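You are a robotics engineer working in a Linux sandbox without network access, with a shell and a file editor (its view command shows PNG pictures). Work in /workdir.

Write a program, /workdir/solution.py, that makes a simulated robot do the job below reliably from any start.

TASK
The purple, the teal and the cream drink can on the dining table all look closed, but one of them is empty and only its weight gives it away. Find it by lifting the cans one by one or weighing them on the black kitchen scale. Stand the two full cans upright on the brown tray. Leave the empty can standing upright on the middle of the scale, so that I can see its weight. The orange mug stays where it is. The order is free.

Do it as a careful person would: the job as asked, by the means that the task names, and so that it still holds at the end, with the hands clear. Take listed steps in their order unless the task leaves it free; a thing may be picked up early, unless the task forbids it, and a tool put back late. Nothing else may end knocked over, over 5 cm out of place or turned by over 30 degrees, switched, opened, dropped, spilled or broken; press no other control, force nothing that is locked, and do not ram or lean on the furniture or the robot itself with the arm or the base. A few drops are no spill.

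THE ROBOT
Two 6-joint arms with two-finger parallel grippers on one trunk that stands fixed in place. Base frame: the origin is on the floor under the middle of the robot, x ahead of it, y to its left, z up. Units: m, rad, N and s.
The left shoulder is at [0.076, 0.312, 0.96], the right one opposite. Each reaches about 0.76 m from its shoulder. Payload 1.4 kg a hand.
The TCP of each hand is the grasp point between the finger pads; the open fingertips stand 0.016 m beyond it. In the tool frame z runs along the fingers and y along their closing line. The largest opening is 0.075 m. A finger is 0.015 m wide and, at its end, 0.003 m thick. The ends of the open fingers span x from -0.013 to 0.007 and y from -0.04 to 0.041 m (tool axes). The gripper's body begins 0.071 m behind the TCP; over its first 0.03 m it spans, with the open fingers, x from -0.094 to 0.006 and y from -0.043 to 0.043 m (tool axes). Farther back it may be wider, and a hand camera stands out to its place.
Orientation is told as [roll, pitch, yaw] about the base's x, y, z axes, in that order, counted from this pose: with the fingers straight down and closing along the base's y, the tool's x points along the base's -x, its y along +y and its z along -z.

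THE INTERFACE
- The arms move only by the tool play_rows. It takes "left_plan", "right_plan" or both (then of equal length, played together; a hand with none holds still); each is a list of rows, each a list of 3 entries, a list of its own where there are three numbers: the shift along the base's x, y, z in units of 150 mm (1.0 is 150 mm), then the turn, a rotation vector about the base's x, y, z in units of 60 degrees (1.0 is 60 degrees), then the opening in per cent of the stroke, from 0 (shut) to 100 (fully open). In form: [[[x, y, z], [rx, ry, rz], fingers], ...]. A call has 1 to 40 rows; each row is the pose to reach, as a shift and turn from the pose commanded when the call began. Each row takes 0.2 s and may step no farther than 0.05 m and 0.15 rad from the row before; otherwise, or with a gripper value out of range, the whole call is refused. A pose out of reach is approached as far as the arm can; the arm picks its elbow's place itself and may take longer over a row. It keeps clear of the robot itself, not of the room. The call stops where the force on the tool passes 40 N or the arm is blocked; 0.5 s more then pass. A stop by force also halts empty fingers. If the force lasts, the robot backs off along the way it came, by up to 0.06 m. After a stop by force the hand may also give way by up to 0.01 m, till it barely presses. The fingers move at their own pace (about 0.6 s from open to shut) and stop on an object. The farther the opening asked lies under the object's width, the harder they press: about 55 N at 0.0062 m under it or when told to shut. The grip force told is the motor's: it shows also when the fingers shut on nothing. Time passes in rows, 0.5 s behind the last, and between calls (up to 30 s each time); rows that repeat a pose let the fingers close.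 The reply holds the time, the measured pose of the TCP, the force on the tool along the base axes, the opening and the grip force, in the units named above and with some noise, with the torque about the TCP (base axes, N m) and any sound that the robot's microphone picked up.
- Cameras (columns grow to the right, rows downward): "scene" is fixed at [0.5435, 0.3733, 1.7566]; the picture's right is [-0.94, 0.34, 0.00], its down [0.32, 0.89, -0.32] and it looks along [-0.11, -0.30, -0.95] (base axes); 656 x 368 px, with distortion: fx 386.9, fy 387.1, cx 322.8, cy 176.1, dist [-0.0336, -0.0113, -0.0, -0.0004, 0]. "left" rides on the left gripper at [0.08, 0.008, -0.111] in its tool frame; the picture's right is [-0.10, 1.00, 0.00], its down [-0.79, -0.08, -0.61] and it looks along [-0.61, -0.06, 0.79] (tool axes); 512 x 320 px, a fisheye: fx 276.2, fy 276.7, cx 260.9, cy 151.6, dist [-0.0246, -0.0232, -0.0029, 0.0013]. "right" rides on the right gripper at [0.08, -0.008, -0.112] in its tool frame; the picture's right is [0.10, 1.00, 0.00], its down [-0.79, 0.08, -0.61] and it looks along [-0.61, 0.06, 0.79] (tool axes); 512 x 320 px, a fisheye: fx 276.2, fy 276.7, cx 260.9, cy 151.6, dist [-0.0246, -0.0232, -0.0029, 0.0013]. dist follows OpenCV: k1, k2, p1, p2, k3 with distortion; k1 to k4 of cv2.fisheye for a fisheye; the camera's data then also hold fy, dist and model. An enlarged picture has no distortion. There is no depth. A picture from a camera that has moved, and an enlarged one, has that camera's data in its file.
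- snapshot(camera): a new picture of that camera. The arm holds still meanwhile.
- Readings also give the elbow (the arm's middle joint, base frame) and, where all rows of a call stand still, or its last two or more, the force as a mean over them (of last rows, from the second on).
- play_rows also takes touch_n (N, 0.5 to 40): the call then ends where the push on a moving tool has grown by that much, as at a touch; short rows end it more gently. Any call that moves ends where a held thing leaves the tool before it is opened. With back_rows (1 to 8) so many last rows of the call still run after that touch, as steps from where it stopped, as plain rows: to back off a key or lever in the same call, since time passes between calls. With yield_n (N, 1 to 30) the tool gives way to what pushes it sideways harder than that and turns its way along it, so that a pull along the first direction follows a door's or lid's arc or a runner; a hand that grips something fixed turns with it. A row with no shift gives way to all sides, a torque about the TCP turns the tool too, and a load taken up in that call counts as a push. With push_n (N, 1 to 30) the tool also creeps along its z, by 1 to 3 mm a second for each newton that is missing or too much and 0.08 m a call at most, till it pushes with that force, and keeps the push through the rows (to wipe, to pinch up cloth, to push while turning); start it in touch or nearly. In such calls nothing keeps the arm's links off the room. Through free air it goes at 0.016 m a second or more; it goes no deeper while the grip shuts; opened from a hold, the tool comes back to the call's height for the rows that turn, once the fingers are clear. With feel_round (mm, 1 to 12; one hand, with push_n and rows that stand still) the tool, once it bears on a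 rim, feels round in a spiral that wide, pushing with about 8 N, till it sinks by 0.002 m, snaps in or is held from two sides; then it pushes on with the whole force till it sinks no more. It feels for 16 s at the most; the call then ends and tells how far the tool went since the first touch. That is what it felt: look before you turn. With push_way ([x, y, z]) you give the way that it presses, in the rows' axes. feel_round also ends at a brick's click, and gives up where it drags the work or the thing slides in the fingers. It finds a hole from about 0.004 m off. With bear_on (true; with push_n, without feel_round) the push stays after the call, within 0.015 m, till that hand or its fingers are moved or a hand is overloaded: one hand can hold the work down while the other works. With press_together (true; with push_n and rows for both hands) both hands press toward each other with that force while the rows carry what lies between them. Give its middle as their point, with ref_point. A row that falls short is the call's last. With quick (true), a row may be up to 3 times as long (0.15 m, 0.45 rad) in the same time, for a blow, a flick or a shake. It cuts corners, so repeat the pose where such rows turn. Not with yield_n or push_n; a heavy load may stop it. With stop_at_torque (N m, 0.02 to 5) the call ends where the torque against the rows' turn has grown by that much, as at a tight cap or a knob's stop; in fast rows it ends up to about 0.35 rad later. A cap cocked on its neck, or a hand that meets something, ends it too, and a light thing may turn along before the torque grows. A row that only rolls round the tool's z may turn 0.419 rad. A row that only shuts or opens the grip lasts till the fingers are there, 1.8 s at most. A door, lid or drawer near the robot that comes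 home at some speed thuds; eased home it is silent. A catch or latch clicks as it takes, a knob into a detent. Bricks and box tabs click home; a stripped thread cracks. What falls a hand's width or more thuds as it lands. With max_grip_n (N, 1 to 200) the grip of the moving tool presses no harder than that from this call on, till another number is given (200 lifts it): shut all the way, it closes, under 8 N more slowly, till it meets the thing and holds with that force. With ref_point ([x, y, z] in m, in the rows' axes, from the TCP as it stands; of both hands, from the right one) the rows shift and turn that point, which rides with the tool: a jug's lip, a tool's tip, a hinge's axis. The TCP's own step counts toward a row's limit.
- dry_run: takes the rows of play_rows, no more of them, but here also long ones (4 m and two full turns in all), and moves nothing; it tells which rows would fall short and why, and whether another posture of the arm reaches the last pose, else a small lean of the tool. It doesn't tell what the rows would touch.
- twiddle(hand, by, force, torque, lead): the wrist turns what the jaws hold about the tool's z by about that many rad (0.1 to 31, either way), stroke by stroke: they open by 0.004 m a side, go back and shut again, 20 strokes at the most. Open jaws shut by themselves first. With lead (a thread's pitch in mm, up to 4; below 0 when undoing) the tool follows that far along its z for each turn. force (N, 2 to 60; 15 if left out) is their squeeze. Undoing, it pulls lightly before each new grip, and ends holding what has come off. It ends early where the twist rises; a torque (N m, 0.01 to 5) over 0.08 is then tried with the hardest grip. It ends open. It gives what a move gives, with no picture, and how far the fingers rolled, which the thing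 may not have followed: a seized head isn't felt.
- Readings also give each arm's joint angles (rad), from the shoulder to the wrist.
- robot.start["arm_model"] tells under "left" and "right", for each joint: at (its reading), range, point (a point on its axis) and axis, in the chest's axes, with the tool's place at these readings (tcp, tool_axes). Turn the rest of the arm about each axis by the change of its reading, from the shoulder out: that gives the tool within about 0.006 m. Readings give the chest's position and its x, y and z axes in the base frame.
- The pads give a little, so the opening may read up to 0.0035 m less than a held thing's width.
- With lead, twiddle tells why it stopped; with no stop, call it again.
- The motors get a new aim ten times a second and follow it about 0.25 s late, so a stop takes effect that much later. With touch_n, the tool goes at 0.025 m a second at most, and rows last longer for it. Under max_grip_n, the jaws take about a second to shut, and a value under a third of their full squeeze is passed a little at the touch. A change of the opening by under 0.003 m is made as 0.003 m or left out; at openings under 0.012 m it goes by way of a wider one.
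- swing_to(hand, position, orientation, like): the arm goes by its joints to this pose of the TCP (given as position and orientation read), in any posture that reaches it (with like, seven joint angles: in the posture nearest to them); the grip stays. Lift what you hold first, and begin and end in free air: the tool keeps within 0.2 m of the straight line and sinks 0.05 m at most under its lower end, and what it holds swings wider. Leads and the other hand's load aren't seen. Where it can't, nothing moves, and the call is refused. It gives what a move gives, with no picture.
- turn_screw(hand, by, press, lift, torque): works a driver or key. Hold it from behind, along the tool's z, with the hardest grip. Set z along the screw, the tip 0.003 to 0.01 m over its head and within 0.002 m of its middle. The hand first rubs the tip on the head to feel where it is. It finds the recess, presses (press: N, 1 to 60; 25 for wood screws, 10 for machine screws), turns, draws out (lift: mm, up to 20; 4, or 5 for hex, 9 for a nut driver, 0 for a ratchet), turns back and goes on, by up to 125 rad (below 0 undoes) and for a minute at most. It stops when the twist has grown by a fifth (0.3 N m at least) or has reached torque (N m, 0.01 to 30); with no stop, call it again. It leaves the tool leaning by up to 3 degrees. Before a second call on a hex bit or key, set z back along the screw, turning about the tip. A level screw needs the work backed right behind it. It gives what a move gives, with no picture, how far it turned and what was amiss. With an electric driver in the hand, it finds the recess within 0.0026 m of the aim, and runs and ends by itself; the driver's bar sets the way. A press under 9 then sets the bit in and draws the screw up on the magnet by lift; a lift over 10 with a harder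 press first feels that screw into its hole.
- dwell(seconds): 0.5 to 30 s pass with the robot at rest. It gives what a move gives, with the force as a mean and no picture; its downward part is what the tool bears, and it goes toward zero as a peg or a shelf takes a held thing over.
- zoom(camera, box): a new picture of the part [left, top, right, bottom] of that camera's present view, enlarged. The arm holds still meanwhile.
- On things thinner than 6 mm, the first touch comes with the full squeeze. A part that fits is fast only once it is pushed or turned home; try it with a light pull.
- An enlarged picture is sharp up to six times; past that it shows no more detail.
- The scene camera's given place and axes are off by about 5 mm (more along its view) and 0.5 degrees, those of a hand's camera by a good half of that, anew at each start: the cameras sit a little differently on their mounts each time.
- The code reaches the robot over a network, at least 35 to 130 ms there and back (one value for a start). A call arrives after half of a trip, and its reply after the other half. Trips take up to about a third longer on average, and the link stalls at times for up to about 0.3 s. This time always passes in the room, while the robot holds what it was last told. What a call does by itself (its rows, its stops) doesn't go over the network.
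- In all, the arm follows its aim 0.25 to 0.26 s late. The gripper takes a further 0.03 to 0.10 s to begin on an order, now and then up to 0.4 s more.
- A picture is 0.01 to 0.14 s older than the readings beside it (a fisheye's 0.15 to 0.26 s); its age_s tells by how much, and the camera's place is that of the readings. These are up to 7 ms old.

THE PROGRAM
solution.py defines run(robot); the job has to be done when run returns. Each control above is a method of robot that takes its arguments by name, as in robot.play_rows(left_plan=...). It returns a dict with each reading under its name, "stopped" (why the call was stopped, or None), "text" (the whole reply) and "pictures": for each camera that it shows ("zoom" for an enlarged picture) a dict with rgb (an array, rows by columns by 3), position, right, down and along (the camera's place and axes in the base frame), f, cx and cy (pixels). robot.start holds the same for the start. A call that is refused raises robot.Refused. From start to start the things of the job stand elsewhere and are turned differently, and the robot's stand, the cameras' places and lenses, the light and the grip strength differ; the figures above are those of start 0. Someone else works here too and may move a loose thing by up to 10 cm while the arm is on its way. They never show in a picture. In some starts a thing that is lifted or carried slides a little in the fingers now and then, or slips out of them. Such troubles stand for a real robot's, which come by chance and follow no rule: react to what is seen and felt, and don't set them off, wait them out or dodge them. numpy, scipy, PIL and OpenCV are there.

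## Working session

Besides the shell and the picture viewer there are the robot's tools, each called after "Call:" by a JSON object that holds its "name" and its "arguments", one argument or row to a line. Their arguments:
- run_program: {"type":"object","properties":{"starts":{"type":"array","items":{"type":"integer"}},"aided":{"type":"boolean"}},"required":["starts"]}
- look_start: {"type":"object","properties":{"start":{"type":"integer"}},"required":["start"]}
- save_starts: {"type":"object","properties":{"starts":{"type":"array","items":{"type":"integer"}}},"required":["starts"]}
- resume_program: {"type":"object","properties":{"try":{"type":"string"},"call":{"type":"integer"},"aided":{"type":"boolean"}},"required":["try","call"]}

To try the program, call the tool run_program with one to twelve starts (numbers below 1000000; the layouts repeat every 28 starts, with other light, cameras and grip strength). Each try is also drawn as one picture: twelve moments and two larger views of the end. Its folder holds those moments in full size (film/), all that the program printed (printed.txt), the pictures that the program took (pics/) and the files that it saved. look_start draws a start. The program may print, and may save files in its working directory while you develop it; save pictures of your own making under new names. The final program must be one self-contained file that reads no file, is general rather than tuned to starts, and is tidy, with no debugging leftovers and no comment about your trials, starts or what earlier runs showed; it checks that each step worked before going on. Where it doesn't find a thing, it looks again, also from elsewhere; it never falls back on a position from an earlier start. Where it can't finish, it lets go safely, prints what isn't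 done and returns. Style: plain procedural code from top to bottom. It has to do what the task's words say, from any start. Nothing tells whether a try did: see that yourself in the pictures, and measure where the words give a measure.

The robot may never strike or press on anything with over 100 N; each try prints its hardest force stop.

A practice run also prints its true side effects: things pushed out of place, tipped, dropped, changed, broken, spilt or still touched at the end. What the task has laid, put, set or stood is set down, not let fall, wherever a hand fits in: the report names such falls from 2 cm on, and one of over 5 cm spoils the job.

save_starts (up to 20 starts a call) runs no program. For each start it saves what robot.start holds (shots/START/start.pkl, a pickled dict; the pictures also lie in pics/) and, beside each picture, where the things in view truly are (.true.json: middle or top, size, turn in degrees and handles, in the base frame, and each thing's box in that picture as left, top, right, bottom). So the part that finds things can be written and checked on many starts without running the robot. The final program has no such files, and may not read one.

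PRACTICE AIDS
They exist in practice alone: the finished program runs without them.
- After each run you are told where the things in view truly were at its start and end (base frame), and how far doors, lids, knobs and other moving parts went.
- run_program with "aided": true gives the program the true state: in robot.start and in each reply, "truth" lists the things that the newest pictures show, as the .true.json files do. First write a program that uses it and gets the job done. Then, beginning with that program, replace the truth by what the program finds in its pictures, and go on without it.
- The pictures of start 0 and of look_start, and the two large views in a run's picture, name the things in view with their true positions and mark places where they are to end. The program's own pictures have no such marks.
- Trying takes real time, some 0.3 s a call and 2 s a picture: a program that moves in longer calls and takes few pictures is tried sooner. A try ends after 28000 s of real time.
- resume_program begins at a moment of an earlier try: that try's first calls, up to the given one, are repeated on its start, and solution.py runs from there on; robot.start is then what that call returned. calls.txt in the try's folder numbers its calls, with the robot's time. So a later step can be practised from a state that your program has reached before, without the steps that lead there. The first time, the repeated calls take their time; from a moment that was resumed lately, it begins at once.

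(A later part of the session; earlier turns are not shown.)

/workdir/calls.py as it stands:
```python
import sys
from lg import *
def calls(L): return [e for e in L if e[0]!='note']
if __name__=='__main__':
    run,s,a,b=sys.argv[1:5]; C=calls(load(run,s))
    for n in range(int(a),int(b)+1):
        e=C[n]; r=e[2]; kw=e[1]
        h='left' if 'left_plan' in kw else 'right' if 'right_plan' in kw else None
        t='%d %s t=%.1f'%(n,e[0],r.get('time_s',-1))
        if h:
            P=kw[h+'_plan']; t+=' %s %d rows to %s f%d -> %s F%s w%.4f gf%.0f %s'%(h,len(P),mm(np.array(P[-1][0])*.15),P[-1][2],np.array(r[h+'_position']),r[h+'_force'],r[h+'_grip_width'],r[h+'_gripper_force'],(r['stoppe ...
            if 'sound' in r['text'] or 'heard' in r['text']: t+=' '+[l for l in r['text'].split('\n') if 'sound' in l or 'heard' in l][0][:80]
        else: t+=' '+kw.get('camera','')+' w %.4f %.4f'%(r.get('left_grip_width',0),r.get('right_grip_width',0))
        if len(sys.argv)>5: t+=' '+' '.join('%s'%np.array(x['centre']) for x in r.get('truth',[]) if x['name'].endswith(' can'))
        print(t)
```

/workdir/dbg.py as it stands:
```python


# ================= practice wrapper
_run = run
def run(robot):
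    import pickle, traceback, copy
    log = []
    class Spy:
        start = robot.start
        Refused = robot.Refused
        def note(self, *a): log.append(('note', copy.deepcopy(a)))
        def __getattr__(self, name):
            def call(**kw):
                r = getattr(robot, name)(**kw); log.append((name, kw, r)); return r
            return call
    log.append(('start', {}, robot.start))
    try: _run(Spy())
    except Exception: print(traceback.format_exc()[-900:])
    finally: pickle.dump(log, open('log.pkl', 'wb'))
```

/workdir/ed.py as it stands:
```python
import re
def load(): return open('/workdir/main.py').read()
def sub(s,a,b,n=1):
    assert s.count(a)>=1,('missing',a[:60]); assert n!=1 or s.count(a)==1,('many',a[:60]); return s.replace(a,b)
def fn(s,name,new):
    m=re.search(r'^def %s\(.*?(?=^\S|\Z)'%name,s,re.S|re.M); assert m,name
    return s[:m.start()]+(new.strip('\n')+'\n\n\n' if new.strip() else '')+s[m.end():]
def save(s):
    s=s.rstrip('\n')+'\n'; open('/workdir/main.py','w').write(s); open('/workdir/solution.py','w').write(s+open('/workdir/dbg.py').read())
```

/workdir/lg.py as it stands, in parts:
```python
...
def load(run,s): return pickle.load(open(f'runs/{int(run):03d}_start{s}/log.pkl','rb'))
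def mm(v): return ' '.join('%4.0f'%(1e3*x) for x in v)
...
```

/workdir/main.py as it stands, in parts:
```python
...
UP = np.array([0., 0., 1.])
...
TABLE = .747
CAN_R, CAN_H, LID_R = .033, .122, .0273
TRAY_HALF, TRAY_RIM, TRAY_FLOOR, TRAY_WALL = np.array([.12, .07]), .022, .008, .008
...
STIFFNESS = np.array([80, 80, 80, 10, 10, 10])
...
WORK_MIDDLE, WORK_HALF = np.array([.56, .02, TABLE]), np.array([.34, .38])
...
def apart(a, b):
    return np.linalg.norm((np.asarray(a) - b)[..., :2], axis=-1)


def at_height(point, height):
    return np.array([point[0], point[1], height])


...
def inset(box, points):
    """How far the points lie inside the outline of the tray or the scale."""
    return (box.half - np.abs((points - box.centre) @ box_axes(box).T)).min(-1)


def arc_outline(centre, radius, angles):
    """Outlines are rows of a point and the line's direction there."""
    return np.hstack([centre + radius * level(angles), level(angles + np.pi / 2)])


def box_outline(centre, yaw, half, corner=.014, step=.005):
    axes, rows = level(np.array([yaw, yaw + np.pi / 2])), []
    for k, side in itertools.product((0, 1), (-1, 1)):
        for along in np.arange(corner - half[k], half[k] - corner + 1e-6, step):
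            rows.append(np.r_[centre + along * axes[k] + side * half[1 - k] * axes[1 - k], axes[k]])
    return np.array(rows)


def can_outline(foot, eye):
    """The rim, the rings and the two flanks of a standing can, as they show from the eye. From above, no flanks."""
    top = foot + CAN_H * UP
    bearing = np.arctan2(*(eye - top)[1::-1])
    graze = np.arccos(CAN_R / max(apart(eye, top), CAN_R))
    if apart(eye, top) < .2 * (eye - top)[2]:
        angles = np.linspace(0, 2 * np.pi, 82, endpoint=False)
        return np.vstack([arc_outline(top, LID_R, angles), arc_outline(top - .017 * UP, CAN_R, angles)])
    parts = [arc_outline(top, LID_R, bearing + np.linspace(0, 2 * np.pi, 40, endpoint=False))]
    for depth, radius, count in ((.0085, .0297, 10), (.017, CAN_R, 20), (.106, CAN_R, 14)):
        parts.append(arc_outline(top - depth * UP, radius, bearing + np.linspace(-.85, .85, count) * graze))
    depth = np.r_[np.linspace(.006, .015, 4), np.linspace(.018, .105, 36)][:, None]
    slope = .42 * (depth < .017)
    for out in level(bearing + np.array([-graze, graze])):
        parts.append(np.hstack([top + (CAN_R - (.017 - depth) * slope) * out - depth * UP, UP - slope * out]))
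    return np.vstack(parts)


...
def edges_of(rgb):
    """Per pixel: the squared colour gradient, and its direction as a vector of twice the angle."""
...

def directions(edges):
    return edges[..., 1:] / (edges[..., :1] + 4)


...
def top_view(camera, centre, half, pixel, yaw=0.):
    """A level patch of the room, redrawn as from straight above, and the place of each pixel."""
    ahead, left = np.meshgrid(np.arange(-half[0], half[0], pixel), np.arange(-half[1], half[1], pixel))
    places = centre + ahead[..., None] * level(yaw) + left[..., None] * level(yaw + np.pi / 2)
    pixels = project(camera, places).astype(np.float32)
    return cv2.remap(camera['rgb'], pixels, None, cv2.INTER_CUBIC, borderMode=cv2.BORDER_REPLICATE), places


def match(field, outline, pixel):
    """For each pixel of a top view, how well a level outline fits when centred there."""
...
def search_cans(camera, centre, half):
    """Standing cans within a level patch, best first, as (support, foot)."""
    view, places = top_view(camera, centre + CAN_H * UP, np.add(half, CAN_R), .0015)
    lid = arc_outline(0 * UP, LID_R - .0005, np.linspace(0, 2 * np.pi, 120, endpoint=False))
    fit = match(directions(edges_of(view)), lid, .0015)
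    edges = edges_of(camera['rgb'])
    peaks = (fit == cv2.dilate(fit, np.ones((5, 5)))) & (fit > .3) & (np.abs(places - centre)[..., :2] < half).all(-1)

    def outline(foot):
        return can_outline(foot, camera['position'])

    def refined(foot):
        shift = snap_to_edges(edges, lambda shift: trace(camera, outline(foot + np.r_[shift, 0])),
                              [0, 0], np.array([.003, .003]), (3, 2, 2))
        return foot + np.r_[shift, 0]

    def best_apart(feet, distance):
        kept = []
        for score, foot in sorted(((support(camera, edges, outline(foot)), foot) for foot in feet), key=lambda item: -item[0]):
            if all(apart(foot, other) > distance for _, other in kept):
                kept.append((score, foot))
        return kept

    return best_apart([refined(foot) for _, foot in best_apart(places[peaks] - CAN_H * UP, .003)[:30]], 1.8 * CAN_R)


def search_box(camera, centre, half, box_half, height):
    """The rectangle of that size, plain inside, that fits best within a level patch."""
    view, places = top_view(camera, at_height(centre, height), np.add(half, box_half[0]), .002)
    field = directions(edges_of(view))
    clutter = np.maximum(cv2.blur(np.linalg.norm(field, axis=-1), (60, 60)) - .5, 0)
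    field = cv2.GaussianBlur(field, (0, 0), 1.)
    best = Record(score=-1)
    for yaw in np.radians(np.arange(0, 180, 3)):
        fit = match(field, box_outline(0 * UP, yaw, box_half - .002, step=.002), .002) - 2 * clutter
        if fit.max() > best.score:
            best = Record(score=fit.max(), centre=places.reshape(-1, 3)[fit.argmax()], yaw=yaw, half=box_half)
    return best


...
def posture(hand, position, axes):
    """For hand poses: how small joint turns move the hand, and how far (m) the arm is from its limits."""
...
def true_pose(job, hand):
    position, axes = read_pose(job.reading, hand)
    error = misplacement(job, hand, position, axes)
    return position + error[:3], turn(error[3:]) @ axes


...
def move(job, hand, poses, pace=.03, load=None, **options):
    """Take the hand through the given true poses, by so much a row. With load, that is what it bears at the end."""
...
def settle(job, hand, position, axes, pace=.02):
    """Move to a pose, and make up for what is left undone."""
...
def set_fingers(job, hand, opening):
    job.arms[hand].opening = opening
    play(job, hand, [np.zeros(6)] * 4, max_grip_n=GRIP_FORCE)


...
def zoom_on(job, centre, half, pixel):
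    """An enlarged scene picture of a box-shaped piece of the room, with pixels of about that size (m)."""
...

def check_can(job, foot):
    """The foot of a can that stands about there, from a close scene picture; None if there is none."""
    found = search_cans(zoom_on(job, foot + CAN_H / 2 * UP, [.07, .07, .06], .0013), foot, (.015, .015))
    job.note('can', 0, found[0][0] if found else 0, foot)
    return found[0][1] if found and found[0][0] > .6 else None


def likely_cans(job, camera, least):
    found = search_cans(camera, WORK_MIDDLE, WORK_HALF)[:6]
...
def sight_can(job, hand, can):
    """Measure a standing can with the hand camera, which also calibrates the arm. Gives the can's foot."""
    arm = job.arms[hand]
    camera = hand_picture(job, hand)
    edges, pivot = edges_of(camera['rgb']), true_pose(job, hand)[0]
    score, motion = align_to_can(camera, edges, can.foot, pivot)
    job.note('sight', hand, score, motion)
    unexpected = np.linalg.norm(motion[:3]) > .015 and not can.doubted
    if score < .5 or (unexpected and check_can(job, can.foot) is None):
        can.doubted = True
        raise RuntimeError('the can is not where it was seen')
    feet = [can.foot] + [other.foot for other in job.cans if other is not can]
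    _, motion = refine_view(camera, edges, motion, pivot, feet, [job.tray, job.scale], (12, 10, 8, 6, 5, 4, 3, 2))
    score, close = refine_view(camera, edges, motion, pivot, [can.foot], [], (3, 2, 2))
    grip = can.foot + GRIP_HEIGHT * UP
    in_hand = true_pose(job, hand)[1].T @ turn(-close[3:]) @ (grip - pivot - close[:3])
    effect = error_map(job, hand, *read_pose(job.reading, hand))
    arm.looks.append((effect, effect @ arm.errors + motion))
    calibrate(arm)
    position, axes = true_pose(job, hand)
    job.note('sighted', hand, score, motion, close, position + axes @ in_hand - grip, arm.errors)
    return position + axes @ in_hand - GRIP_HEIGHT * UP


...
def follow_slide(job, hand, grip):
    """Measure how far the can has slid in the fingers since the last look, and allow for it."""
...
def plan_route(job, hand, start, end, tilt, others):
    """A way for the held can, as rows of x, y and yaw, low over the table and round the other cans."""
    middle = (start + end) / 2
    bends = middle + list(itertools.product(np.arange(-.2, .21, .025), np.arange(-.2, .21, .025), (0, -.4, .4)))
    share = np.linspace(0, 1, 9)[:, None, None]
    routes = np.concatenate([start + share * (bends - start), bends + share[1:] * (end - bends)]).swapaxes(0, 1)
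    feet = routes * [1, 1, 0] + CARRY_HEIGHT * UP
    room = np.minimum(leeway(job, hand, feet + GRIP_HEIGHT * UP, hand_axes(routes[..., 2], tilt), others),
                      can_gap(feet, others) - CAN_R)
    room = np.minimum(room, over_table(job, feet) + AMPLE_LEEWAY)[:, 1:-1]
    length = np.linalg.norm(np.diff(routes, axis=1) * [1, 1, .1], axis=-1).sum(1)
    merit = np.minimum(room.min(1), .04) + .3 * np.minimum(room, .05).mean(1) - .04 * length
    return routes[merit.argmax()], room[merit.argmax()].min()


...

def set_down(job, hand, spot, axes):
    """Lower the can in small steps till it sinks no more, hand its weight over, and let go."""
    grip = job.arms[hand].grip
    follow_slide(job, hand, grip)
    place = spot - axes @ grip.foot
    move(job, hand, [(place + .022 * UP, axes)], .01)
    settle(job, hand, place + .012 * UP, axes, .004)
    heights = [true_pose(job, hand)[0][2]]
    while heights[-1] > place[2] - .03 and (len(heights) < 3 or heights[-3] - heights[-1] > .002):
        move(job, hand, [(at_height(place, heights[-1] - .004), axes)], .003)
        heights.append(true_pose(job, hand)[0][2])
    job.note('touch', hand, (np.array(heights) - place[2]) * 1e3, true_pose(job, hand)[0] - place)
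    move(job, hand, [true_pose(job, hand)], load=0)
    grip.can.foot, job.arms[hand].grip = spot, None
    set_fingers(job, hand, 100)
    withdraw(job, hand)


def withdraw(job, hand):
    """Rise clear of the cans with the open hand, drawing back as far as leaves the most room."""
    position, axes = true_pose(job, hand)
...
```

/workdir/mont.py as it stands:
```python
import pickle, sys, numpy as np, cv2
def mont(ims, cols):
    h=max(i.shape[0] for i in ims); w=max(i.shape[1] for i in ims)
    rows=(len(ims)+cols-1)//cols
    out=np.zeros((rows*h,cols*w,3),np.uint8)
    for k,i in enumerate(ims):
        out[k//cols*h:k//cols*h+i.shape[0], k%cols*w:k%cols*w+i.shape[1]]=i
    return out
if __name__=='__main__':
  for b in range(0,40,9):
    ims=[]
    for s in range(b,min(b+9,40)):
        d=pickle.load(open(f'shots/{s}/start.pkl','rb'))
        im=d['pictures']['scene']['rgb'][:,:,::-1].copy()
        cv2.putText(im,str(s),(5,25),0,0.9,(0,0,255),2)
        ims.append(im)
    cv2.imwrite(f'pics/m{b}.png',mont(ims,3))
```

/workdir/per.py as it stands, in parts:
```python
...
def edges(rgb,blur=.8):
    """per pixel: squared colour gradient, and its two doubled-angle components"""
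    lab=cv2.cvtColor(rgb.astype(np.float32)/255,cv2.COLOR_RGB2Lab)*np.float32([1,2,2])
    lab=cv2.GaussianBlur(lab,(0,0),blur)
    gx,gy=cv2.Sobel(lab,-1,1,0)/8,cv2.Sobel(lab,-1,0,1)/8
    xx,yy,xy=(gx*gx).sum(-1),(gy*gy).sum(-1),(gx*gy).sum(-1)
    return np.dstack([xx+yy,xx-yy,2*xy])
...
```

Call:
{"name": "run_program", "arguments": {
  "starts": [7,8,3,11,13,17,18,19],
  "aided": true
}}

```text
start 7: the program ran to its end; ended at 182 s after 128 calls; force stops 0; side effects: none; picture: runs/009_start7/film.png
truly, at the start (base frame, m): drink can middle [0.455, 0.067, 0.808], turned -42.0 degrees; amenity tray middle [0.751, 0.093, 0.758], turned -157.0 degrees; drink can middle [0.441, -0.196, 0.808], turned 139.0 degrees; empty can middle [0.465, -0.046, 0.808], turned -18.0 degrees; kitchen scale pan top [0.63, -0.181, 0.765], turned 180.0 degrees; kitchen scale tare button middle [0.575, -0.077, 0.766], slid to -0.0 (shut 0.0, open 0.002); kitchen scale middle [0.63, -0.163, 0.756], turned 180.0 degrees
truly, at the end (base frame, m): drink can middle [0.768, 0.114, 0.813], turned -36.0 degrees; amenity tray middle [0.751, 0.093, 0.758], turned -157.0 degrees; drink can middle [0.705, 0.07, 0.813], turned -160.0 degrees; empty can middle [0.629, -0.172, 0.826], turned -17.0 degrees
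truly, parts that move: kitchen scale tare button slides from 0 (shut) to 2 (open) mm: -0 at the start, -0 to -0 on the way, -0 at the end
Done.

start 8: the program ran to its end; ended at 186 s after 137 calls; force stops 0; side effects: none; picture: runs/009_start8/film.png
truly, at the start (base frame, m): drink can middle [0.337, 0.153, 0.808], turned 161.0 degrees; amenity tray middle [0.547, 0.137, 0.758], turned 1.0 degrees; drink can middle [0.352, -0.206, 0.808], turned 106.0 degrees; empty can middle [0.407, -0.071, 0.808], turned -8.0 degrees; kitchen scale pan top [0.58, -0.181, 0.765], turned 180.0 degrees; kitchen scale tare button middle [0.525, -0.077, 0.766], slid to -0.0 (shut 0.0, open 0.002); kitchen scale middle [0.58, -0.163, 0.756], turned 180.0 degrees
truly, at the end (base frame, m): drink can middle [0.589, 0.138, 0.813], turned -178.0 degrees; amenity tray middle [0.547, 0.137, 0.758], turned 1.0 degrees; drink can middle [0.501, 0.132, 0.813], turned 150.0 degrees; empty can middle [0.578, -0.169, 0.826], turned -17.0 degrees; kitchen scale pan top [0.58, -0.181, 0.765], turned 180.0 degrees
truly, parts that move: kitchen scale tare button slides from 0 (shut) to 2 (open) mm: -0 at the start, -0 to -0 on the way, -0 at the end
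Done.

start 3: the program ran to its end; ended at 290 s after 191 calls; force stops 0; side effects: none; picture: runs/009_start3/film.png
truly, at the start (base frame, m): drink can middle [0.364, 0.114, 0.808], turned 86.0 degrees; amenity tray middle [0.66, 0.15, 0.758], turned -1.0 degrees; drink can middle [0.472, -0.122, 0.808], turned -109.0 degrees; empty can middle [0.413, -0.003, 0.808], turned -56.0 degrees; kitchen scale pan top [0.63, -0.131, 0.765], turned 180.0 degrees; kitchen scale tare button middle [0.575, -0.027, 0.766], slid to -0.0 (shut 0.0, open 0.002); kitchen scale middle [0.63, -0.113, 0.756], turned 180.0 degrees
truly, at the end (base frame, m): drink can middle [0.707, 0.154, 0.813], turned 122.0 degrees; amenity tray middle [0.66, 0.15, 0.758], turned -1.0 degrees; drink can middle [0.616, 0.147, 0.813], turned -62.0 degrees; empty can middle [0.629, -0.122, 0.826], turned -46.0 degrees; kitchen scale pan top [0.63, -0.131, 0.765], turned 180.0 degrees
truly, parts that move: kitchen scale tare button slides from 0 (shut) to 2 (open) mm: -0 at the start, -0 to -0 on the way, -0 at the end
Setback: the can slipped out of the fingers
Setback: the can slipped out of the fingers
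Done.

start 11: the program ran to its end; ended at 206 s after 150 calls; force stops 0; side effects: none; picture: runs/009_start11/film.png
truly, at the start (base frame, m): drink can middle [0.33, 0.115, 0.808], turned -107.0 degrees; amenity tray middle [0.65, 0.165, 0.758], turned -164.0 degrees; drink can middle [0.306, -0.124, 0.808], turned -111.0 degrees; empty can middle [0.403, -0.095, 0.808], turned 180.0 degrees; kitchen scale pan top [0.58, -0.131, 0.765], turned 180.0 degrees; kitchen scale tare button middle [0.525, -0.027, 0.766], slid to -0.0 (shut 0.0, open 0.002); kitchen scale middle [0.58, -0.113, 0.756], turned 180.0 degrees
truly, at the end (base frame, m): drink can middle [0.692, 0.178, 0.813], turned -52.0 degrees; amenity tray middle [0.65, 0.165, 0.758], turned -164.0 degrees; drink can middle [0.601, 0.149, 0.813], turned -55.0 degrees; empty can middle [0.582, -0.131, 0.826], turned 148.0 degrees; kitchen scale pan top [0.58, -0.131, 0.765], turned 180.0 degrees
truly, parts that move: kitchen scale tare button slides from 0 (shut) to 2 (open) mm: -0 at the start, -0 to -0 on the way, -0 at the end
Setback: the can is not where it was seen
Done.

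start 13: the program ran to its end; ended at 219 s after 150 calls; force stops 0; side effects: none; picture: runs/009_start13/film.png
truly, at the start (base frame, m): drink can middle [0.324, 0.143, 0.808], turned 108.0 degrees; amenity tray middle [0.547, 0.122, 0.758], turned 174.0 degrees; drink can middle [0.338, -0.174, 0.808], turned 63.0 degrees; empty can middle [0.408, -0.035, 0.808], turned -22.0 degrees; kitchen scale pan top [0.58, -0.131, 0.765], turned 180.0 degrees; kitchen scale tare button middle [0.525, -0.027, 0.766], slid to -0.0 (shut 0.0, open 0.002); kitchen scale middle [0.58, -0.113, 0.756], turned 180.0 degrees
truly, at the end (base frame, m): drink can middle [0.593, 0.111, 0.813], turned 144.0 degrees; amenity tray middle [0.547, 0.122, 0.758], turned 174.0 degrees; drink can middle [0.5, 0.121, 0.813], turned 97.0 degrees; empty can middle [0.582, -0.125, 0.826], turned -30.0 degrees; kitchen scale pan top [0.58, -0.131, 0.765], turned 180.0 degrees
truly, parts that move: kitchen scale tare button slides from 0 (shut) to 2 (open) mm: -0 at the start, -0 to -0 on the way, -0 at the end
Setback: the can is not where it was seen
Done.

start 17: the program ran to its end; ended at 177 s after 129 calls; force stops 0; side effects: none; picture: runs/009_start17/film.png
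truly, at the start (base frame, m): drink can middle [0.349, 0.185, 0.808], turned -149.0 degrees; amenity tray middle [0.608, 0.202, 0.758], turned 32.0 degrees; drink can middle [0.338, -0.04, 0.808], turned -76.0 degrees; empty can middle [0.433, 0.022, 0.808], turned 80.0 degrees; kitchen scale pan top [0.58, -0.081, 0.765], turned 180.0 degrees; kitchen scale tare button middle [0.525, 0.023, 0.766], slid to -0.0 (shut 0.0, open 0.002); kitchen scale middle [0.58, -0.063, 0.756], turned 180.0 degrees
truly, at the end (base frame, m): drink can middle [0.641, 0.226, 0.813], turned -104.0 degrees; amenity tray middle [0.608, 0.202, 0.758], turned 32.0 degrees; drink can middle [0.565, 0.168, 0.813], turned -12.0 degrees; empty can middle [0.583, -0.076, 0.826], turned 133.0 degrees
truly, parts that move: kitchen scale tare button slides from 0 (shut) to 2 (open) mm: -0 at the start, -0 to -0 on the way, -0 at the end
Done.

start 18: the program ran to its end; ended at 178 s after 147 calls; force stops 0; side effects: none; picture: runs/009_start18/film.png
truly, at the start (base frame, m): drink can middle [0.344, 0.166, 0.808], turned -116.0 degrees; amenity tray middle [0.648, 0.101, 0.758], turned 1.0 degrees; drink can middle [0.354, -0.139, 0.808], turned 90.0 degrees; empty can middle [0.373, -0.046, 0.808], turned -51.0 degrees; kitchen scale pan top [0.58, -0.131, 0.765], turned 180.0 degrees; kitchen scale tare button middle [0.525, -0.027, 0.766], slid to -0.0 (shut 0.0, open 0.002); kitchen scale middle [0.58, -0.113, 0.756], turned 180.0 degrees
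truly, at the end (base frame, m): drink can middle [0.344, 0.166, 0.808], turned -116.0 degrees; amenity tray middle [0.648, 0.101, 0.758], turned 1.0 degrees; drink can middle [0.702, 0.095, 0.813], turned 130.0 degrees; empty can middle [0.587, -0.129, 0.826], turned -56.0 degrees
truly, parts that move: kitchen scale tare button slides from 0 (shut) to 2 (open) mm: -0 at the start, -0 to -0 on the way, -0 at the end
Setback: the can is not where it was seen
Setback: no arm has room for the next move
Setback: no arm has room for the next move
Setback: no arm has room for the next move
Setback: no arm has room for the next move
Setback: no arm has room for the next move
Setback: no arm has room for the next move
Setback: no arm has room for the next move
Setback: no arm has room for the next move
Setback: no arm has room for the next move
Not done

start 19: the program ran to its end; ended at 192 s after 132 calls; force stops 0; side effects: none; picture: runs/009_start19/film.png
truly, at the start (base frame, m): drink can middle [0.387, 0.234, 0.808], turned -25.0 degrees; amenity tray middle [0.631, 0.192, 0.758], turned 10.0 degrees; drink can middle [0.429, -0.088, 0.808], turned 151.0 degrees; empty can middle [0.33, 0.103, 0.808], turned 107.0 degrees; kitchen scale pan top [0.58, -0.081, 0.765], turned -180.0 degrees; kitchen scale tare button middle [0.525, 0.023, 0.766], slid to -0.0 (shut 0.0, open 0.002); kitchen scale middle [0.58, -0.063, 0.756], turned -180.0 degrees
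truly, at the end (base frame, m): drink can middle [0.679, 0.196, 0.813], turned -4.0 degrees; amenity tray middle [0.631, 0.192, 0.758], turned 10.0 degrees; drink can middle [0.586, 0.175, 0.813], turned -176.0 degrees; empty can middle [0.579, -0.079, 0.826], turned 92.0 degrees; kitchen scale pan top [0.58, -0.081, 0.765], turned 180.0 degrees
truly, parts that move: kitchen scale tare button slides from 0 (shut) to 2 (open) mm: -0 at the start, -0 to -0 on the way, -0 at the end
Done.
```

```bash
cd /workdir && python lg.py 9 18 -box -display -can -carried -slide -released | cut -c1-170 | head -50; python - <<'EOF'
from calls import *
import glob
# truth changes of cans that are not near a hand
C=calls(load(9,18)); last=None
for n,e in enumerate(C):
    T=sorted([tuple(np.round(x['centre'],2)) for x in e[2].get('truth',[]) if x['name'].endswith(' can')])
    if T!=last and n<30: print(n,T)
    last=T
EOF
```

```text
9 plans left 0.755 t55 y-77 m31 | right 0.755 t75 y16 m-47 | left 0.755 t40 y-76 m11
14 sight left 0.55   26   29  -26 /  8.2   0.9   3.0
15 setback the can is not where it was seen
24 plans left 0.755 t55 y-35 m31 | right 0.755 t75 y16 m-48 | left 0.755 t55 y-56 m31
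29 sight left 0.77    5   12  -10 /  1.8   2.7   1.1
30 sighted left 0.77 full    1   13  -10 /  1.4   1.3   1.0  resid   -2    0    1
30 replan 0.031 0.96 -0.617
32 sight left 0.75    3    2    0 /  0.1   0.1   0.2
32 sighted left 0.75 full    1    3    0 /  0.0  -0.2   0.2  resid   -3   -0    0
34 at grip   -0   -1    0
37 heft left W 0.11 F[-0.3, 0.2, -2.2] w 0.0635 at    6   -4   31
38 heft left W 0.14 F[1.1, -0.4, -0.6] w 0.0635 at   -0   -0   36
39 spot [ 0.58  -0.122  0.765] 0.021 [0.144]
39 route room 0.041
54 touch [10.   5.3  2.   1.3  0.5]     1   -2    1
65 reading [np.float32(0.65155965), np.int64(3)]
65 plans right 0.755 t75 y16 m-47 | left 0.755 t55 y-56 m31
70 sight left 0.82    2   -0   -3 /  1.6   0.5   0.1
70 sighted left 0.82 full    3   -2   -4 /  1.7   0.3  -0.3  resid   -0   -1    3
70 replan 0.031 0.96 -0.975
72 sight left 0.78    1    1   -2 / -0.2  -0.1   0.1
72 sighted left 0.77 full    2    0   -2 /  1.4   0.3  -0.6  resid   -1   -1    2
74 at grip    2   -2    2
77 heft left W 3.22 F[0.8, -1.2, -6.3] w 0.0656 at   -4    9    3
78 heft left W 3.71 F[0.9, -0.3, -6.6] w 0.0656 at    1    0   36
79 spot [0.695 0.108 0.755] 0.032 [3.712]
79 route room 0.047
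96 touch [ 8.5  4.   1.8 -1.4 -5.6 -7.6 -7.5]     1    0   -8
107 reading [np.float32(0.64996755), np.int64(3)]
107 plans right 0.755 t75 y16 m-47
107 setback no arm has room for the next move
112 reading [np.float32(0.6511728), np.int64(3)]
112 plans right 0.755 t75 y16 m-47
112 setback no arm has room for the next move
117 reading [np.float32(0.65253323), np.int64(3)]
117 plans right 0.755 t75 y16 m-47
117 setback no arm has room for the next move
122 reading [np.float32(0.6566779), np.int64(3)]
122 plans right 0.755 t75 y16 m-47
122 setback no arm has room for the next move
127 reading [np.float32(0.6540953), np.int64(3)]
127 plans right 0.755 t75 y16 m-47
127 setback no arm has room for the next move
132 reading [np.float32(0.6449262), np.int64(3)]
132 plans right 0.755 t75 y16 m-47
132 setback no arm has room for the next move
137 reading [np.float32(0.6500915), np.int64(3)]
137 plans right 0.755 t75 y16 m-47
137 setback no arm has room for the next move
142 reading [np.float32(0.6543623), np.int64(3)]
0 [(np.float64(0.34), np.float64(0.17), np.float64(0.81)), (np.float64(0.35), np.float64(-0.14), np.float64(0.81)), (np.float64(0.37), np.float64(-0.05), np.float64(0.81))]
13 [(np.float64(0.34), np.float64(0.17), np.float64(0.81)), (np.float64(0.35), np.float64(-0.14), np.float64(0.81)), (np.float64(0.46), np.float64(0.01), np.float64(0.81))]
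```

View /workdir/runs/009_start18/film.png

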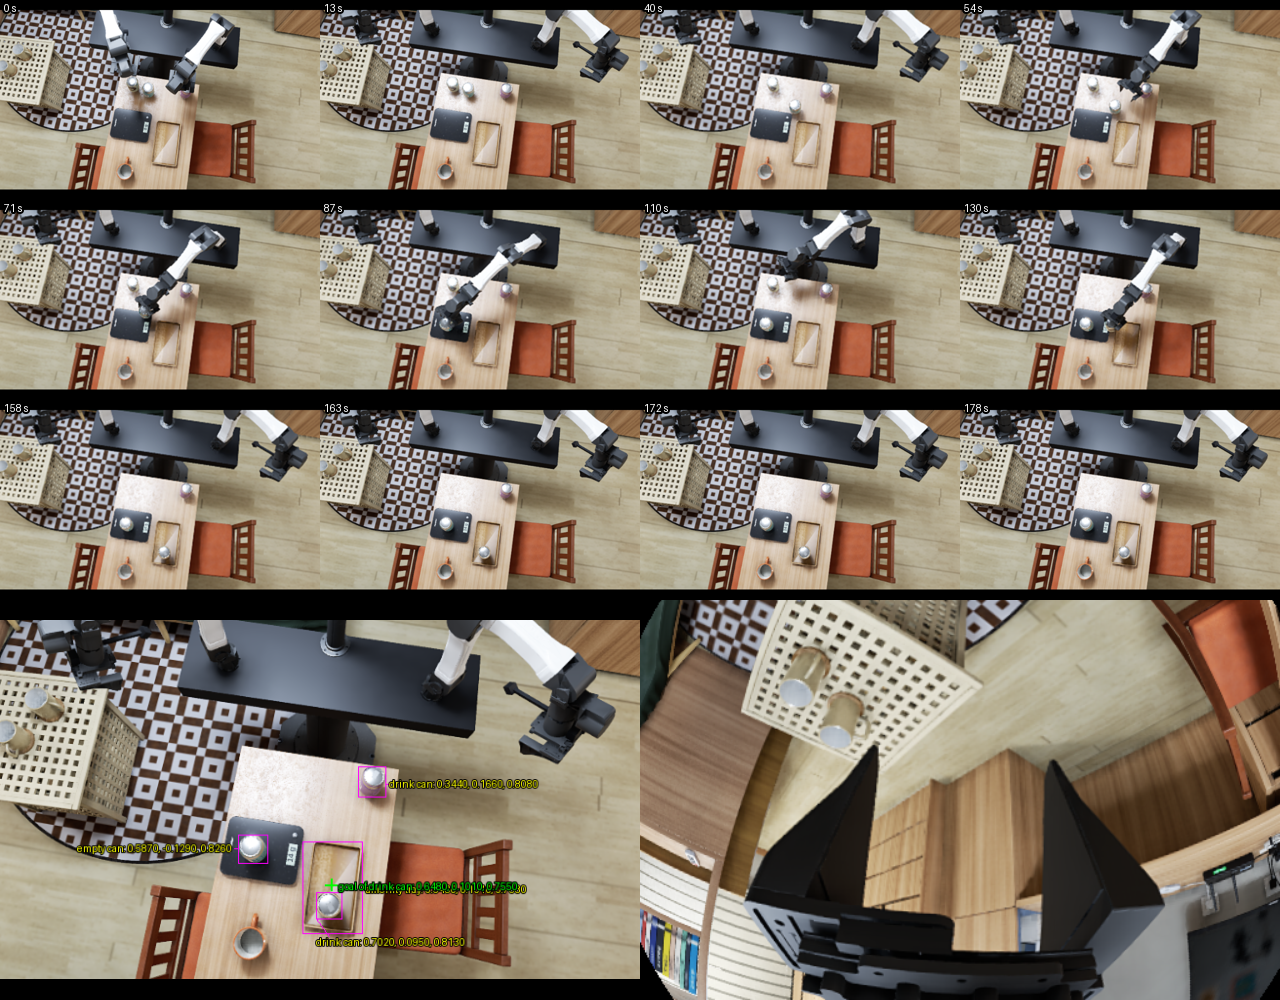

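```bash
cd /workdir && python lg.py 9 18 can | head -8; python - <<'EOF'
from calls import *
from main import *
from mont import mont
L=load(9,18);C=calls(L)
print(C[0][2]['pictures']['scene']['position'])
c=[e for e in C if e[0]=='snapshot'][0][2]['pictures']['scene']
print([(round(float(s),2),f.round(3)) for s,f in search_cans(c,WORK_MIDDLE,WORK_HALF)[:6]])
Z=[(n,e) for n,e in enumerate(C) if e[0]=='zoom']
ims=[cv2.resize(e[2]['pictures']['zoom']['rgb'],None,fx=.6,fy=.6)[...,::-1] for n,e in Z[1:4]]
cv2.imwrite('pics/z3.png',mont(ims,3))
EOF
```

```text
7 can 0.00 0.65 [ 0.823 -0.078  0.747]
8 can 0.00 0.82 [ 0.353 -0.134  0.747]
9 can 0.00 0.83 [ 0.372 -0.041  0.747]
15 can 0.00 0.00 [ 0.373 -0.04   0.747]
21 can 0.00 0.00 [ 0.373 -0.04   0.747]
22 can 0.00 0.64 [ 0.826 -0.075  0.747]
23 can 0.00 0.84 [ 0.354 -0.133  0.747]
24 can 0.00 0.81 [0.462 0.013 0.747]
[0.711 0.066 2.108]
[(0.73, array([ 0.823, -0.078,  0.747])), (0.73, array([ 0.353, -0.134,  0.747])), (0.69, array([ 0.372, -0.041,  0.747])), (0.65, array([0.343, 0.172, 0.747])), (0.48, array([ 0.757, -0.31 ,  0.747])), (0.46, array([ 0.43 , -0.012,  0.747]))]
```

View /workdir/pics/z3.png

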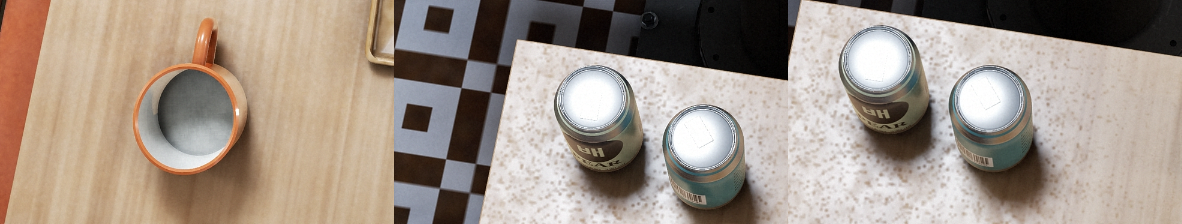

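```bash
cd /workdir && cat > mugt.py <<'EOF'
from lg import *
import main,glob
from main import *
rows=[]
def shrink(cam,centre):
    gain = min(1., np.linalg.norm(centre - cam['position']) / cam['f'] / .0013)
    return dict(cam, rgb=cv2.resize(cam['rgb'], None, fx=gain, fy=gain, interpolation=cv2.INTER_AREA), f=cam['f'] * gain, cx=(cam['cx'] + .5) * gain - .5, cy=(cam['cy'] + .5) * gain - .5)
for d in sorted(glob.glob('runs/00[89]_*')):
    run,s=d[5:8],d.split('start')[1]; L=load(run,s); seen=[]
    for k,e in enumerate(L):
        if e[0]=='note' and e[1][0]=='can':
            foot=e[1][3]; z=L[k-1][2]; 
            if any(apart(foot,f)<.02 for f in seen): continue
            seen.append(foot)
            cam=shrink(z['pictures']['zoom'],foot+CAN_H/2*UP)
            T=[x for x in z['truth'] if x['name'].endswith(' can') and apart(x['centre'],foot)<.03]
            kind='can' if T else 'mug' if foot[0]>.78 and foot[1]<0 else 'no'
            f=search_cans(cam,foot,(.015,.015))
            if not f: continue
            view,places=top_view(cam,f[0][1]+CAN_H*UP,(.07,.07),.001)
            E=edges_of(view); F=directions(E); near=apart(places,f[0][1])<.018
            o=[match(F,arc_outline(0*UP,r,np.linspace(0,2*np.pi,160,endpoint=False)),.001)[near].max() for r in(.036,.039,.042,.045)]
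            G=E[...,1:]/(E[...,:1]+40)
            o+=[match(G,arc_outline(0*UP,r,np.linspace(0,2*np.pi,160,endpoint=False)),.001)[near].max() for r in(.0268,.036,.039,.042,.045)]
            rows.append((kind,s,f[0][0],*o))
for kind in('can','mug','no'):
    A=np.array([r[2:] for r in rows if r[0]==kind]); print(kind,len(A)); print(' min',A.min(0)); print(' max',A.max(0))
    if kind=='mug': print(A)
EOF
python mugt.py
```

```text
can 85
 min [0.718 0.374 0.3   0.263 0.236 0.556 0.217 0.194 0.175 0.139]
 max [0.932 0.733 0.626 0.616 0.597 0.795 0.535 0.415 0.428 0.441]
mug 7
 min [0.321 0.925 0.875 0.469 0.358 0.288 0.851 0.692 0.354 0.296]
 max [0.651 0.992 0.961 0.668 0.527 0.448 0.95  0.83  0.5   0.384]
[[0.321 0.987 0.919 0.469 0.382 0.297 0.915 0.692 0.354 0.297]
 [0.34  0.992 0.952 0.521 0.377 0.288 0.95  0.78  0.386 0.296]
 [0.463 0.947 0.875 0.52  0.36  0.291 0.875 0.699 0.398 0.301]
 [0.541 0.931 0.889 0.534 0.44  0.306 0.851 0.694 0.383 0.307]
 [0.538 0.925 0.903 0.566 0.422 0.31  0.868 0.726 0.384 0.301]
 [0.651 0.989 0.961 0.668 0.527 0.448 0.948 0.83  0.5   0.384]
 [0.463 0.947 0.876 0.521 0.358 0.292 0.875 0.698 0.398 0.3  ]]
no 14
 min [0.117 0.248 0.208 0.157 0.156 0.216 0.18  0.162 0.118 0.104]
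 max [0.548 0.414 0.438 0.392 0.373 0.432 0.305 0.314 0.272 0.228]
```

```bash
cd /workdir && cat > e4.py <<'EOF'
from ed import *
s=load()
s=sub(s,"CAN_R, CAN_H, LID_R = .033, .122, .0273","CAN_R, CAN_H, LID_R, MUG_R = .033, .122, .0273, .037")
s=sub(s,"def directions(edges):\n    return edges[..., 1:] / (edges[..., :1] + 4)","def directions(edges, faint=4):\n    return edges[..., 1:] / (edges[..., :1] + faint)")
s=sub(s,"def box_outline(",'''def ring_outline(centre, radius, count=120):
    return arc_outline(centre, radius, np.linspace(0, 2 * np.pi, count, endpoint=False))


def box_outline(''')
s=sub(s,'''        angles = np.linspace(0, 2 * np.pi, 82, endpoint=False)
        return np.vstack([arc_outline(top, LID_R, angles), arc_outline(top - .017 * UP, CAN_R, angles)])
    parts = [arc_outline(top, LID_R, bearing + np.linspace(0, 2 * np.pi, 40, endpoint=False))]
''','''        return np.vstack([ring_outline(top, LID_R, 82), ring_outline(top - .017 * UP, CAN_R, 82)])
    parts = [ring_outline(top, LID_R, 40)]
''')
s=sub(s,'''    lid = arc_outline(0 * UP, LID_R - .0005, np.linspace(0, 2 * np.pi, 120, endpoint=False))
    fit = match(directions(edges_of(view)), lid, .0015)
''','''    fit = match(directions(edges_of(view)), ring_outline(0 * UP, LID_R - .0005), .0015)
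''')
s=sub(s,"def search_box(",'''def is_mug(camera, foot):
    """Whether the round thing there has the mug's wide rim rather than a can's lid."""
    field = directions(edges_of(top_view(camera, foot + CAN_H * UP, (.055, .055), .001)[0]), faint=40)
    rim, lid = (match(field, ring_outline(0 * UP, radius), .001).max() for radius in (MUG_R, LID_R - .0005))
    return rim > lid + .1


def search_box(''')
s=fn(s,'check_can','''
def check_can(job, foot):
    """The foot of a can that stands about there, from a close scene picture; None if there is none."""
    camera = zoom_on(job, foot + CAN_H / 2 * UP, [.07, .07, .06], .0013)
    found = search_cans(camera, foot, (.015, .015))
    job.note('can', 0, found[0][0] if found else 0, foot)
    return found[0][1] if found and found[0][0] > .6 and not is_mug(camera, found[0][1]) else None
''')
save(s)
EOF
python e4.py; python - <<'EOF'
src=open('/workdir/mugt.py').read()
a=src.index("            view,places"); b=src.index("            rows.append")
src=src[:a]+"""            field = directions(edges_of(top_view(cam, f[0][1] + CAN_H * UP, (.055, .055), .001)[0]), faint=40)
            rim, lid = (match(field, ring_outline(0 * UP, radius), .001).max() for radius in (MUG_R, LID_R - .0005))
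            o=[rim,lid,rim-lid]
"""+src[b:]
open('/workdir/mugt.py','w').write(src)
EOF
python mugt.py | head -8
```

```text
can 85
 min [ 0.722  0.221  0.557 -0.454]
 max [ 0.932  0.453  0.799 -0.18 ]
mug 7
 min [0.322 0.785 0.295 0.468]
 max [0.651 0.914 0.446 0.545]
[[0.322 0.816 0.295 0.521]
 [0.34  0.874 0.329 0.545]
```

```bash
cd /workdir && cat > stat.py.txt <<'EOF'
EOF
rm stat.py.txt; cat > stats.py <<'EOF'
import sys,glob
from calls import *
from main import *
from collections import defaultdict
D=defaultdict(list)
for d in sorted(sum([glob.glob(f'runs/{int(r):03d}_*') for r in sys.argv[1:]],[])):
    s=d.split('start')[1]; L=load(d[5:8],s); n=0; hold=False; last=None
    for e in L:
        if e[0]!='note':
            n+=e[0]!='start'
            if e[0]=='play_rows':
                h='left' if 'left_plan' in e[1] else 'right'; r=e[2]
                if e[1][h+'_plan'][-1][2]==0 and r[h+'_grip_width']>.04 and not r['stopped']: D['gf'].append((r[h+'_gripper_force'],s)); D['w'].append((r[h+'_grip_width']*1e3,s))
                if r['stopped']:
                    cans=[np.array(x['centre']) for x in r.get('truth',[]) if x['name'].endswith(' can')]
                    p=np.array(r[h+'_position'])
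                    print(d[5:],n,r['stopped'][:70],'w',r[h+'_grip_width'],p,min(cans,key=lambda c:apart(c,p)) if cans else '')
                if 'heard' in r['text']: print(d[5:],n,[l for l in r['text'].split('\n') if 'heard' in l])
            continue
        k,*a=e[1]
        if k=='heft':
            if last=='heft': D['full' if a[3]>1.8 else 'empty'].append((a[3],s))
        if k=='sight': D['sight'].append((a[1],s))
        if k=='sighted': D['resid'].append((np.linalg.norm(a[4])*1e3,s))
        if k=='at grip': D['atgrip'].append((np.linalg.norm(a[1])*1e3,s))
        if k=='slide': D['slide'].append((a[0]*1e3,s)); D['like'].append((a[1],s))
        if k=='touch': D['touchz'].append((a[1][-1],s))
        if k=='released': D['rel'].append((np.linalg.norm(a[1])*1e3,s))
        if k=='reading': D['dispfit'].append((a[2],s)); D['glyphs'].append((a[3],s))
        if k=='spot': D['merit'].append((a[1]*1e3,s))
        if k=='route': D['room'].append((a[1]*1e3,s))
        if k=='box':
            if a[1]<0: D['box0'].append((a[0].score,s))
            else: D['boxgain'].append((a[0].score-a[1],s))
        if k=='display': D['face'].append((abs(a[0][0]-a[0][1]),s))
        last=k
for k,v in D.items():
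    v=sorted(v); f=lambda x:'%.2f(%s)'%x
    print(k,len(v),'low',*map(f,v[:3]),'med %.2f'%v[len(v)//2][0],'high',*map(f,v[-3:]))
EOF
python stats.py 9
```

```text
009_start3 108 stopped in row 5 (left hand): the held thing left the tool; the comman w 0.0356 [0.541 0.006 0.902] [ 0.511 -0.028  0.808]
009_start3 137 stopped in row 5 (left hand): the held thing left the tool; the comman w 0.0475 [ 0.537 -0.003  0.893] [ 0.513 -0.007  0.808]
box0 16 low 0.77(17) 0.80(11) 0.81(7) med 0.87 high 0.93(17) 0.94(11) 0.95(13)
face 8 low 0.41(3) 0.51(7) 0.54(8) med 0.57 high 0.58(19) 0.59(11) 0.60(17)
sight 53 low 0.38(11) 0.50(13) 0.55(18) med 0.81 high 0.87(19) 0.87(17) 0.88(7)
boxgain 168 low -0.35(17) -0.35(7) -0.30(8) med -0.06 high 0.03(17) 0.05(17) 0.06(17)
resid 50 low 0.30(7) 0.33(7) 0.57(19) med 2.14 high 4.33(3) 5.37(13) 7.13(13)
atgrip 25 low 0.29(8) 0.33(19) 0.36(19) med 1.04 high 2.88(13) 2.99(18) 3.54(8)
gf 355 low 15.40(8) 15.50(19) 15.50(3) med 16.50 high 20.90(17) 21.00(17) 21.30(17)
w 355 low 61.10(17) 61.10(17) 61.10(17) med 65.10 high 65.90(3) 65.90(3) 65.90(3)
full 17 low 2.43(8) 2.83(19) 2.83(17) med 3.61 high 4.00(7) 4.09(3) 4.51(3)
merit 25 low 18.33(7) 21.06(7) 21.47(18) med 31.50 high 31.50(7) 31.50(8) 31.50(8)
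room 25 low 20.30(19) 20.39(3) 23.63(7) med 40.74 high 47.07(18) 48.67(11) 50.24(11)
slide 95 low -1.00(13) -1.00(17) -1.00(17) med 0.00 high 3.00(8) 3.00(8) 4.00(17)
like 95 low 0.32(17) 0.39(13) 0.41(8) med 0.82 high 0.95(18) 0.95(8) 0.99(18)
touchz 23 low -7.51(18) -6.63(13) -5.82(19) med -2.51 high 10.08(17) 12.95(7) 15.20(3)
empty 8 low -0.33(7) -0.09(19) -0.01(13) med 0.30 high 0.44(17) 0.66(3) 0.99(11)
dispfit 26 low 0.61(3) 0.61(3) 0.61(3) med 0.65 high 0.67(11) 0.68(19) 0.68(19)
glyphs 26 low 3.00(11) 3.00(11) 3.00(13) med 3.00 high 3.00(7) 3.00(8) 3.00(8)
```

```bash
cd /workdir && cat > rel.py <<'EOF'
import sys,glob
from calls import *
from main import *
for d in sorted(sum([glob.glob(f'runs/{int(r):03d}_*') for r in sys.argv[1:]],[])):
    s=d.split('start')[1]; L=load(d[5:8],s)
    for k,e in enumerate(L):
        if e[0]=='note' and e[1][0]=='touch':
            h=e[1][1]; P=[x for x in L[:k] if x[0]=='play_rows'][-1:]+[x for x in L[k:] if x[0]=='play_rows'][:4]
            p=np.array(P[0][2][h+'_position'])
            def can(x):
                c=[t for t in x[2]['truth'] if t['name'].endswith(' can')]
                return min(c,key=lambda t:apart(t['centre'],p))
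            c=[np.array(can(x)['centre']) for x in P]
            print(s,can(P[0])['name'][:5],np.round(e[1][2],0),'can vs end:',*['[%s]'%mm(x-c[-1]) for x in c[:3]],'hand dz',mm([x[2][h+'_position'][2]-p[2] for x in P[1:3]]))
EOF
python rel.py 9; python - <<'EOF'
from calls import *
import glob
v=[]
for d in glob.glob('runs/00[89]_*'):
    for e in load(d[5:8],d.split('start')[1]):
        if e[0]=='note' and e[1][0]=='sight': v.append(round(float(e[1][2]),2))
print(sorted(v)[:20])
EOF
```

```text
11 drink [11.  9.  3. -1. -2. -4. -5. -5.] can vs end: [   0    0    0] [   0    0    0] [   0    0    0] hand dz   -2   -9
11 empty [12.  6. -1. -2. -3.] can vs end: [  -2    0    0] [   0    0    0] [   0    0    0] hand dz   -0   -1
11 drink [13.  8.  4. -1. -3. -4. -5.] can vs end: [  -1    1    1] [  -1    1    0] [   0    0    0] hand dz   -2   -6
13 drink [12.  7.  3. -3. -5. -5. -6.] can vs end: [   0    1    0] [   0    1    0] [   0    0    0] hand dz   -0   -0
13 empty [12.  6.  2.  0. -0. -1.] can vs end: [   0   -1    0] [   0   -1    0] [   0    0    0] hand dz    0   -4
13 drink [11.  8.  2. -1. -5. -6. -7.] can vs end: [  -1    1    1] [   0    1    0] [   0    0    0] hand dz   -1   -0
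17 drink [12.  9.  4.  1.  0.  0.] can vs end: [   0    0    0] [   1    0    0] [   0    0    0] hand dz   -1   -2
17 empty [10.  9. 10.] can vs end: [  -2    1    8] [  -2    1    7] [   0    0    0] hand dz    0   -1
17 drink [11.  5.  5. -2. -3. -3.] can vs end: [  -2    1    1] [  -1    1    0] [   0    1    0] hand dz   -2   -5
18 empty [10.  5.  2.  1.  1.] can vs end: [   0    0    0] [   0    0    0] [   0    0    0] hand dz    0    0
18 drink [ 9.  4.  2. -1. -6. -8. -8.] can vs end: [  -2    1    1] [  -2    1    1] [   0    0    0] hand dz   -2   -1
19 drink [12.  6.  3. -0. -2. -2.] can vs end: [   0    0    0] [   0    0    0] [   0    0    0] hand dz   -1   -0
19 empty [ 9.  6.  3. -1. -1. -2.] can vs end: [   2    1    0] [   2    1    0] [   2    1    0] hand dz    0    0
19 drink [11.  6.  4. -2. -5. -5. -6.] can vs end: [  -1    1    0] [   0    1    0] [   0    0    0] hand dz   -2   -0
3 drink [15. 16. 15.] can vs end: [   0    0    0] [   0    0    0] [   0    0    0] hand dz   -1   -9
3 empty [14.  5.  6. -0.  0.  0.] can vs end: [   1    0    0] [   2    1    0] [   2    1    0] hand dz   -1  -11
3 drink [10. 10.  3.  3. -1. -1. -2.] can vs end: [  -1    1    1] [   0    1    0] [   0    0    0] hand dz   -1   -1
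7 drink [8. 7. 5. 5. 5.] can vs end: [  -1    0    1] [  -1    1    0] [   0    0    0] hand dz   -3   -3
7 empty [12. 15. 13.] can vs end: [   5   -1   11] [   5   -1   11] [   1    0    0] hand dz   -0   -0
7 drink [ 9.  8.  0. -4. -4. -4.] can vs end: [  -1    0    1] [  -1    0    1] [   1    0    0] hand dz   -2   -6
8 drink [11.  7.  3. -2. -4. -4. -4.] can vs end: [   0    0    0] [   0    0    0] [   0    0    0] hand dz   -1   -0
8 empty [12.  8.  3. -3. -4. -4.] can vs end: [   0    0    0] [   0    0    0] [   0    0    0] hand dz    0   -0
8 drink [12.  7.  3. -0. -1. -2. -3.] can vs end: [  -2    1    1] [   0    1    0] [   0    0    0] hand dz   -1   -1
[0.38, 0.5, 0.5, 0.55, 0.58, 0.69, 0.69, 0.69, 0.69, 0.69, 0.7, 0.72, 0.72, 0.73, 0.73, 0.73, 0.73, 0.73, 0.75, 0.75]
```

```bash
cd /workdir && cat > e5.py <<'EOF'
from ed import *
s=load()
s=fn(s,'set_down','''
def set_down(job, hand, spot, axes):
    """Lower the can in small steps till it sinks no more, hand its weight over, and let go."""
    arm = job.arms[hand]
    follow_slide(job, hand, arm.grip)
    place = spot - axes @ arm.grip.foot
    move(job, hand, [(place + .022 * UP, axes)], .01)
    settle(job, hand, place + .012 * UP, axes, .004)
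    heights = [true_pose(job, hand)[0][2]]
    while heights[-1] > place[2] - .03 and (len(heights) < 5 or heights[-5] - heights[-1] > .004):
        move(job, hand, [(at_height(place, heights[-1] - .005), axes)], .003)
        heights.append(true_pose(job, hand)[0][2])
    job.note('touch', hand, (np.array(heights) - place[2]) * 1e3, true_pose(job, hand)[0] - place)
    softness = (posture(hand, place, axes)[0][2] ** 2 / STIFFNESS).sum()
    arm.load -= 4 * .005 / softness
    move(job, hand, [true_pose(job, hand)], load=0)
    arm.grip.can.foot, arm.grip = spot, None
    set_fingers(job, hand, 100)
    withdraw(job, hand)
''')
s=sub(s,"    unexpected = np.linalg.norm(motion[:3]) > .015 and not can.doubted\n    if score < .5 or (unexpected and check_can(job, can.foot) is None):",
"    unsure = score < .65 or np.linalg.norm(motion[:3]) > .015\n    if score < .5 or (unsure and not can.doubted and check_can(job, can.foot) is None):")
s=sub(s,'''    length = np.linalg.norm(np.diff(routes, axis=1) * [1, 1, .1], axis=-1).sum(1)
    merit = np.minimum(room.min(1), .04) + .3 * np.minimum(room, .05).mean(1) - .04 * length
''','''    over_rim = np.minimum(np.abs(inset(job.tray, feet)), np.abs(inset(job.scale, feet)))[:, 1:] < CAN_R
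    length = (np.linalg.norm(np.diff(routes, axis=1) * [1, 1, .1], axis=-1) * (1 + 2 * over_rim)).sum(1)
    merit = np.minimum(room.min(1), .04) + .3 * np.minimum(room, .05).mean(1) - .04 * length
''')
s=sub(s,'low over the table and round the other cans."""','low over flat ground and round the other cans."""')
save(s)
EOF
python e5.py; python - <<'EOF'
import sys; sys.path.insert(0,'/workdir')
a=None
class R: pass
r=R(); r.grip=R(); r.grip.can=R(); c=r.grip.can
r.grip.can.foot, r.grip = 5, None
print(c.foot)
EOF
python offl.py 1 0 0 7 9 | cut -c1-200
```

```text
5
 0 | 0l>T t50 m31/32 r44 | 1r>S t45 m31/32 r20 | 2l>T t45 m31/32 r40 3s
 7 | 0l>T t75 m15/19 r32 | 1r>S t45 m31/32 r21 | 2l>T t65 m19/19 r39 2s
 9 | 0l>T t60 m13/14 r35 | 1r>S t40 m31/32 r27 | 2l>T t60 m15/15 r45 3s
```

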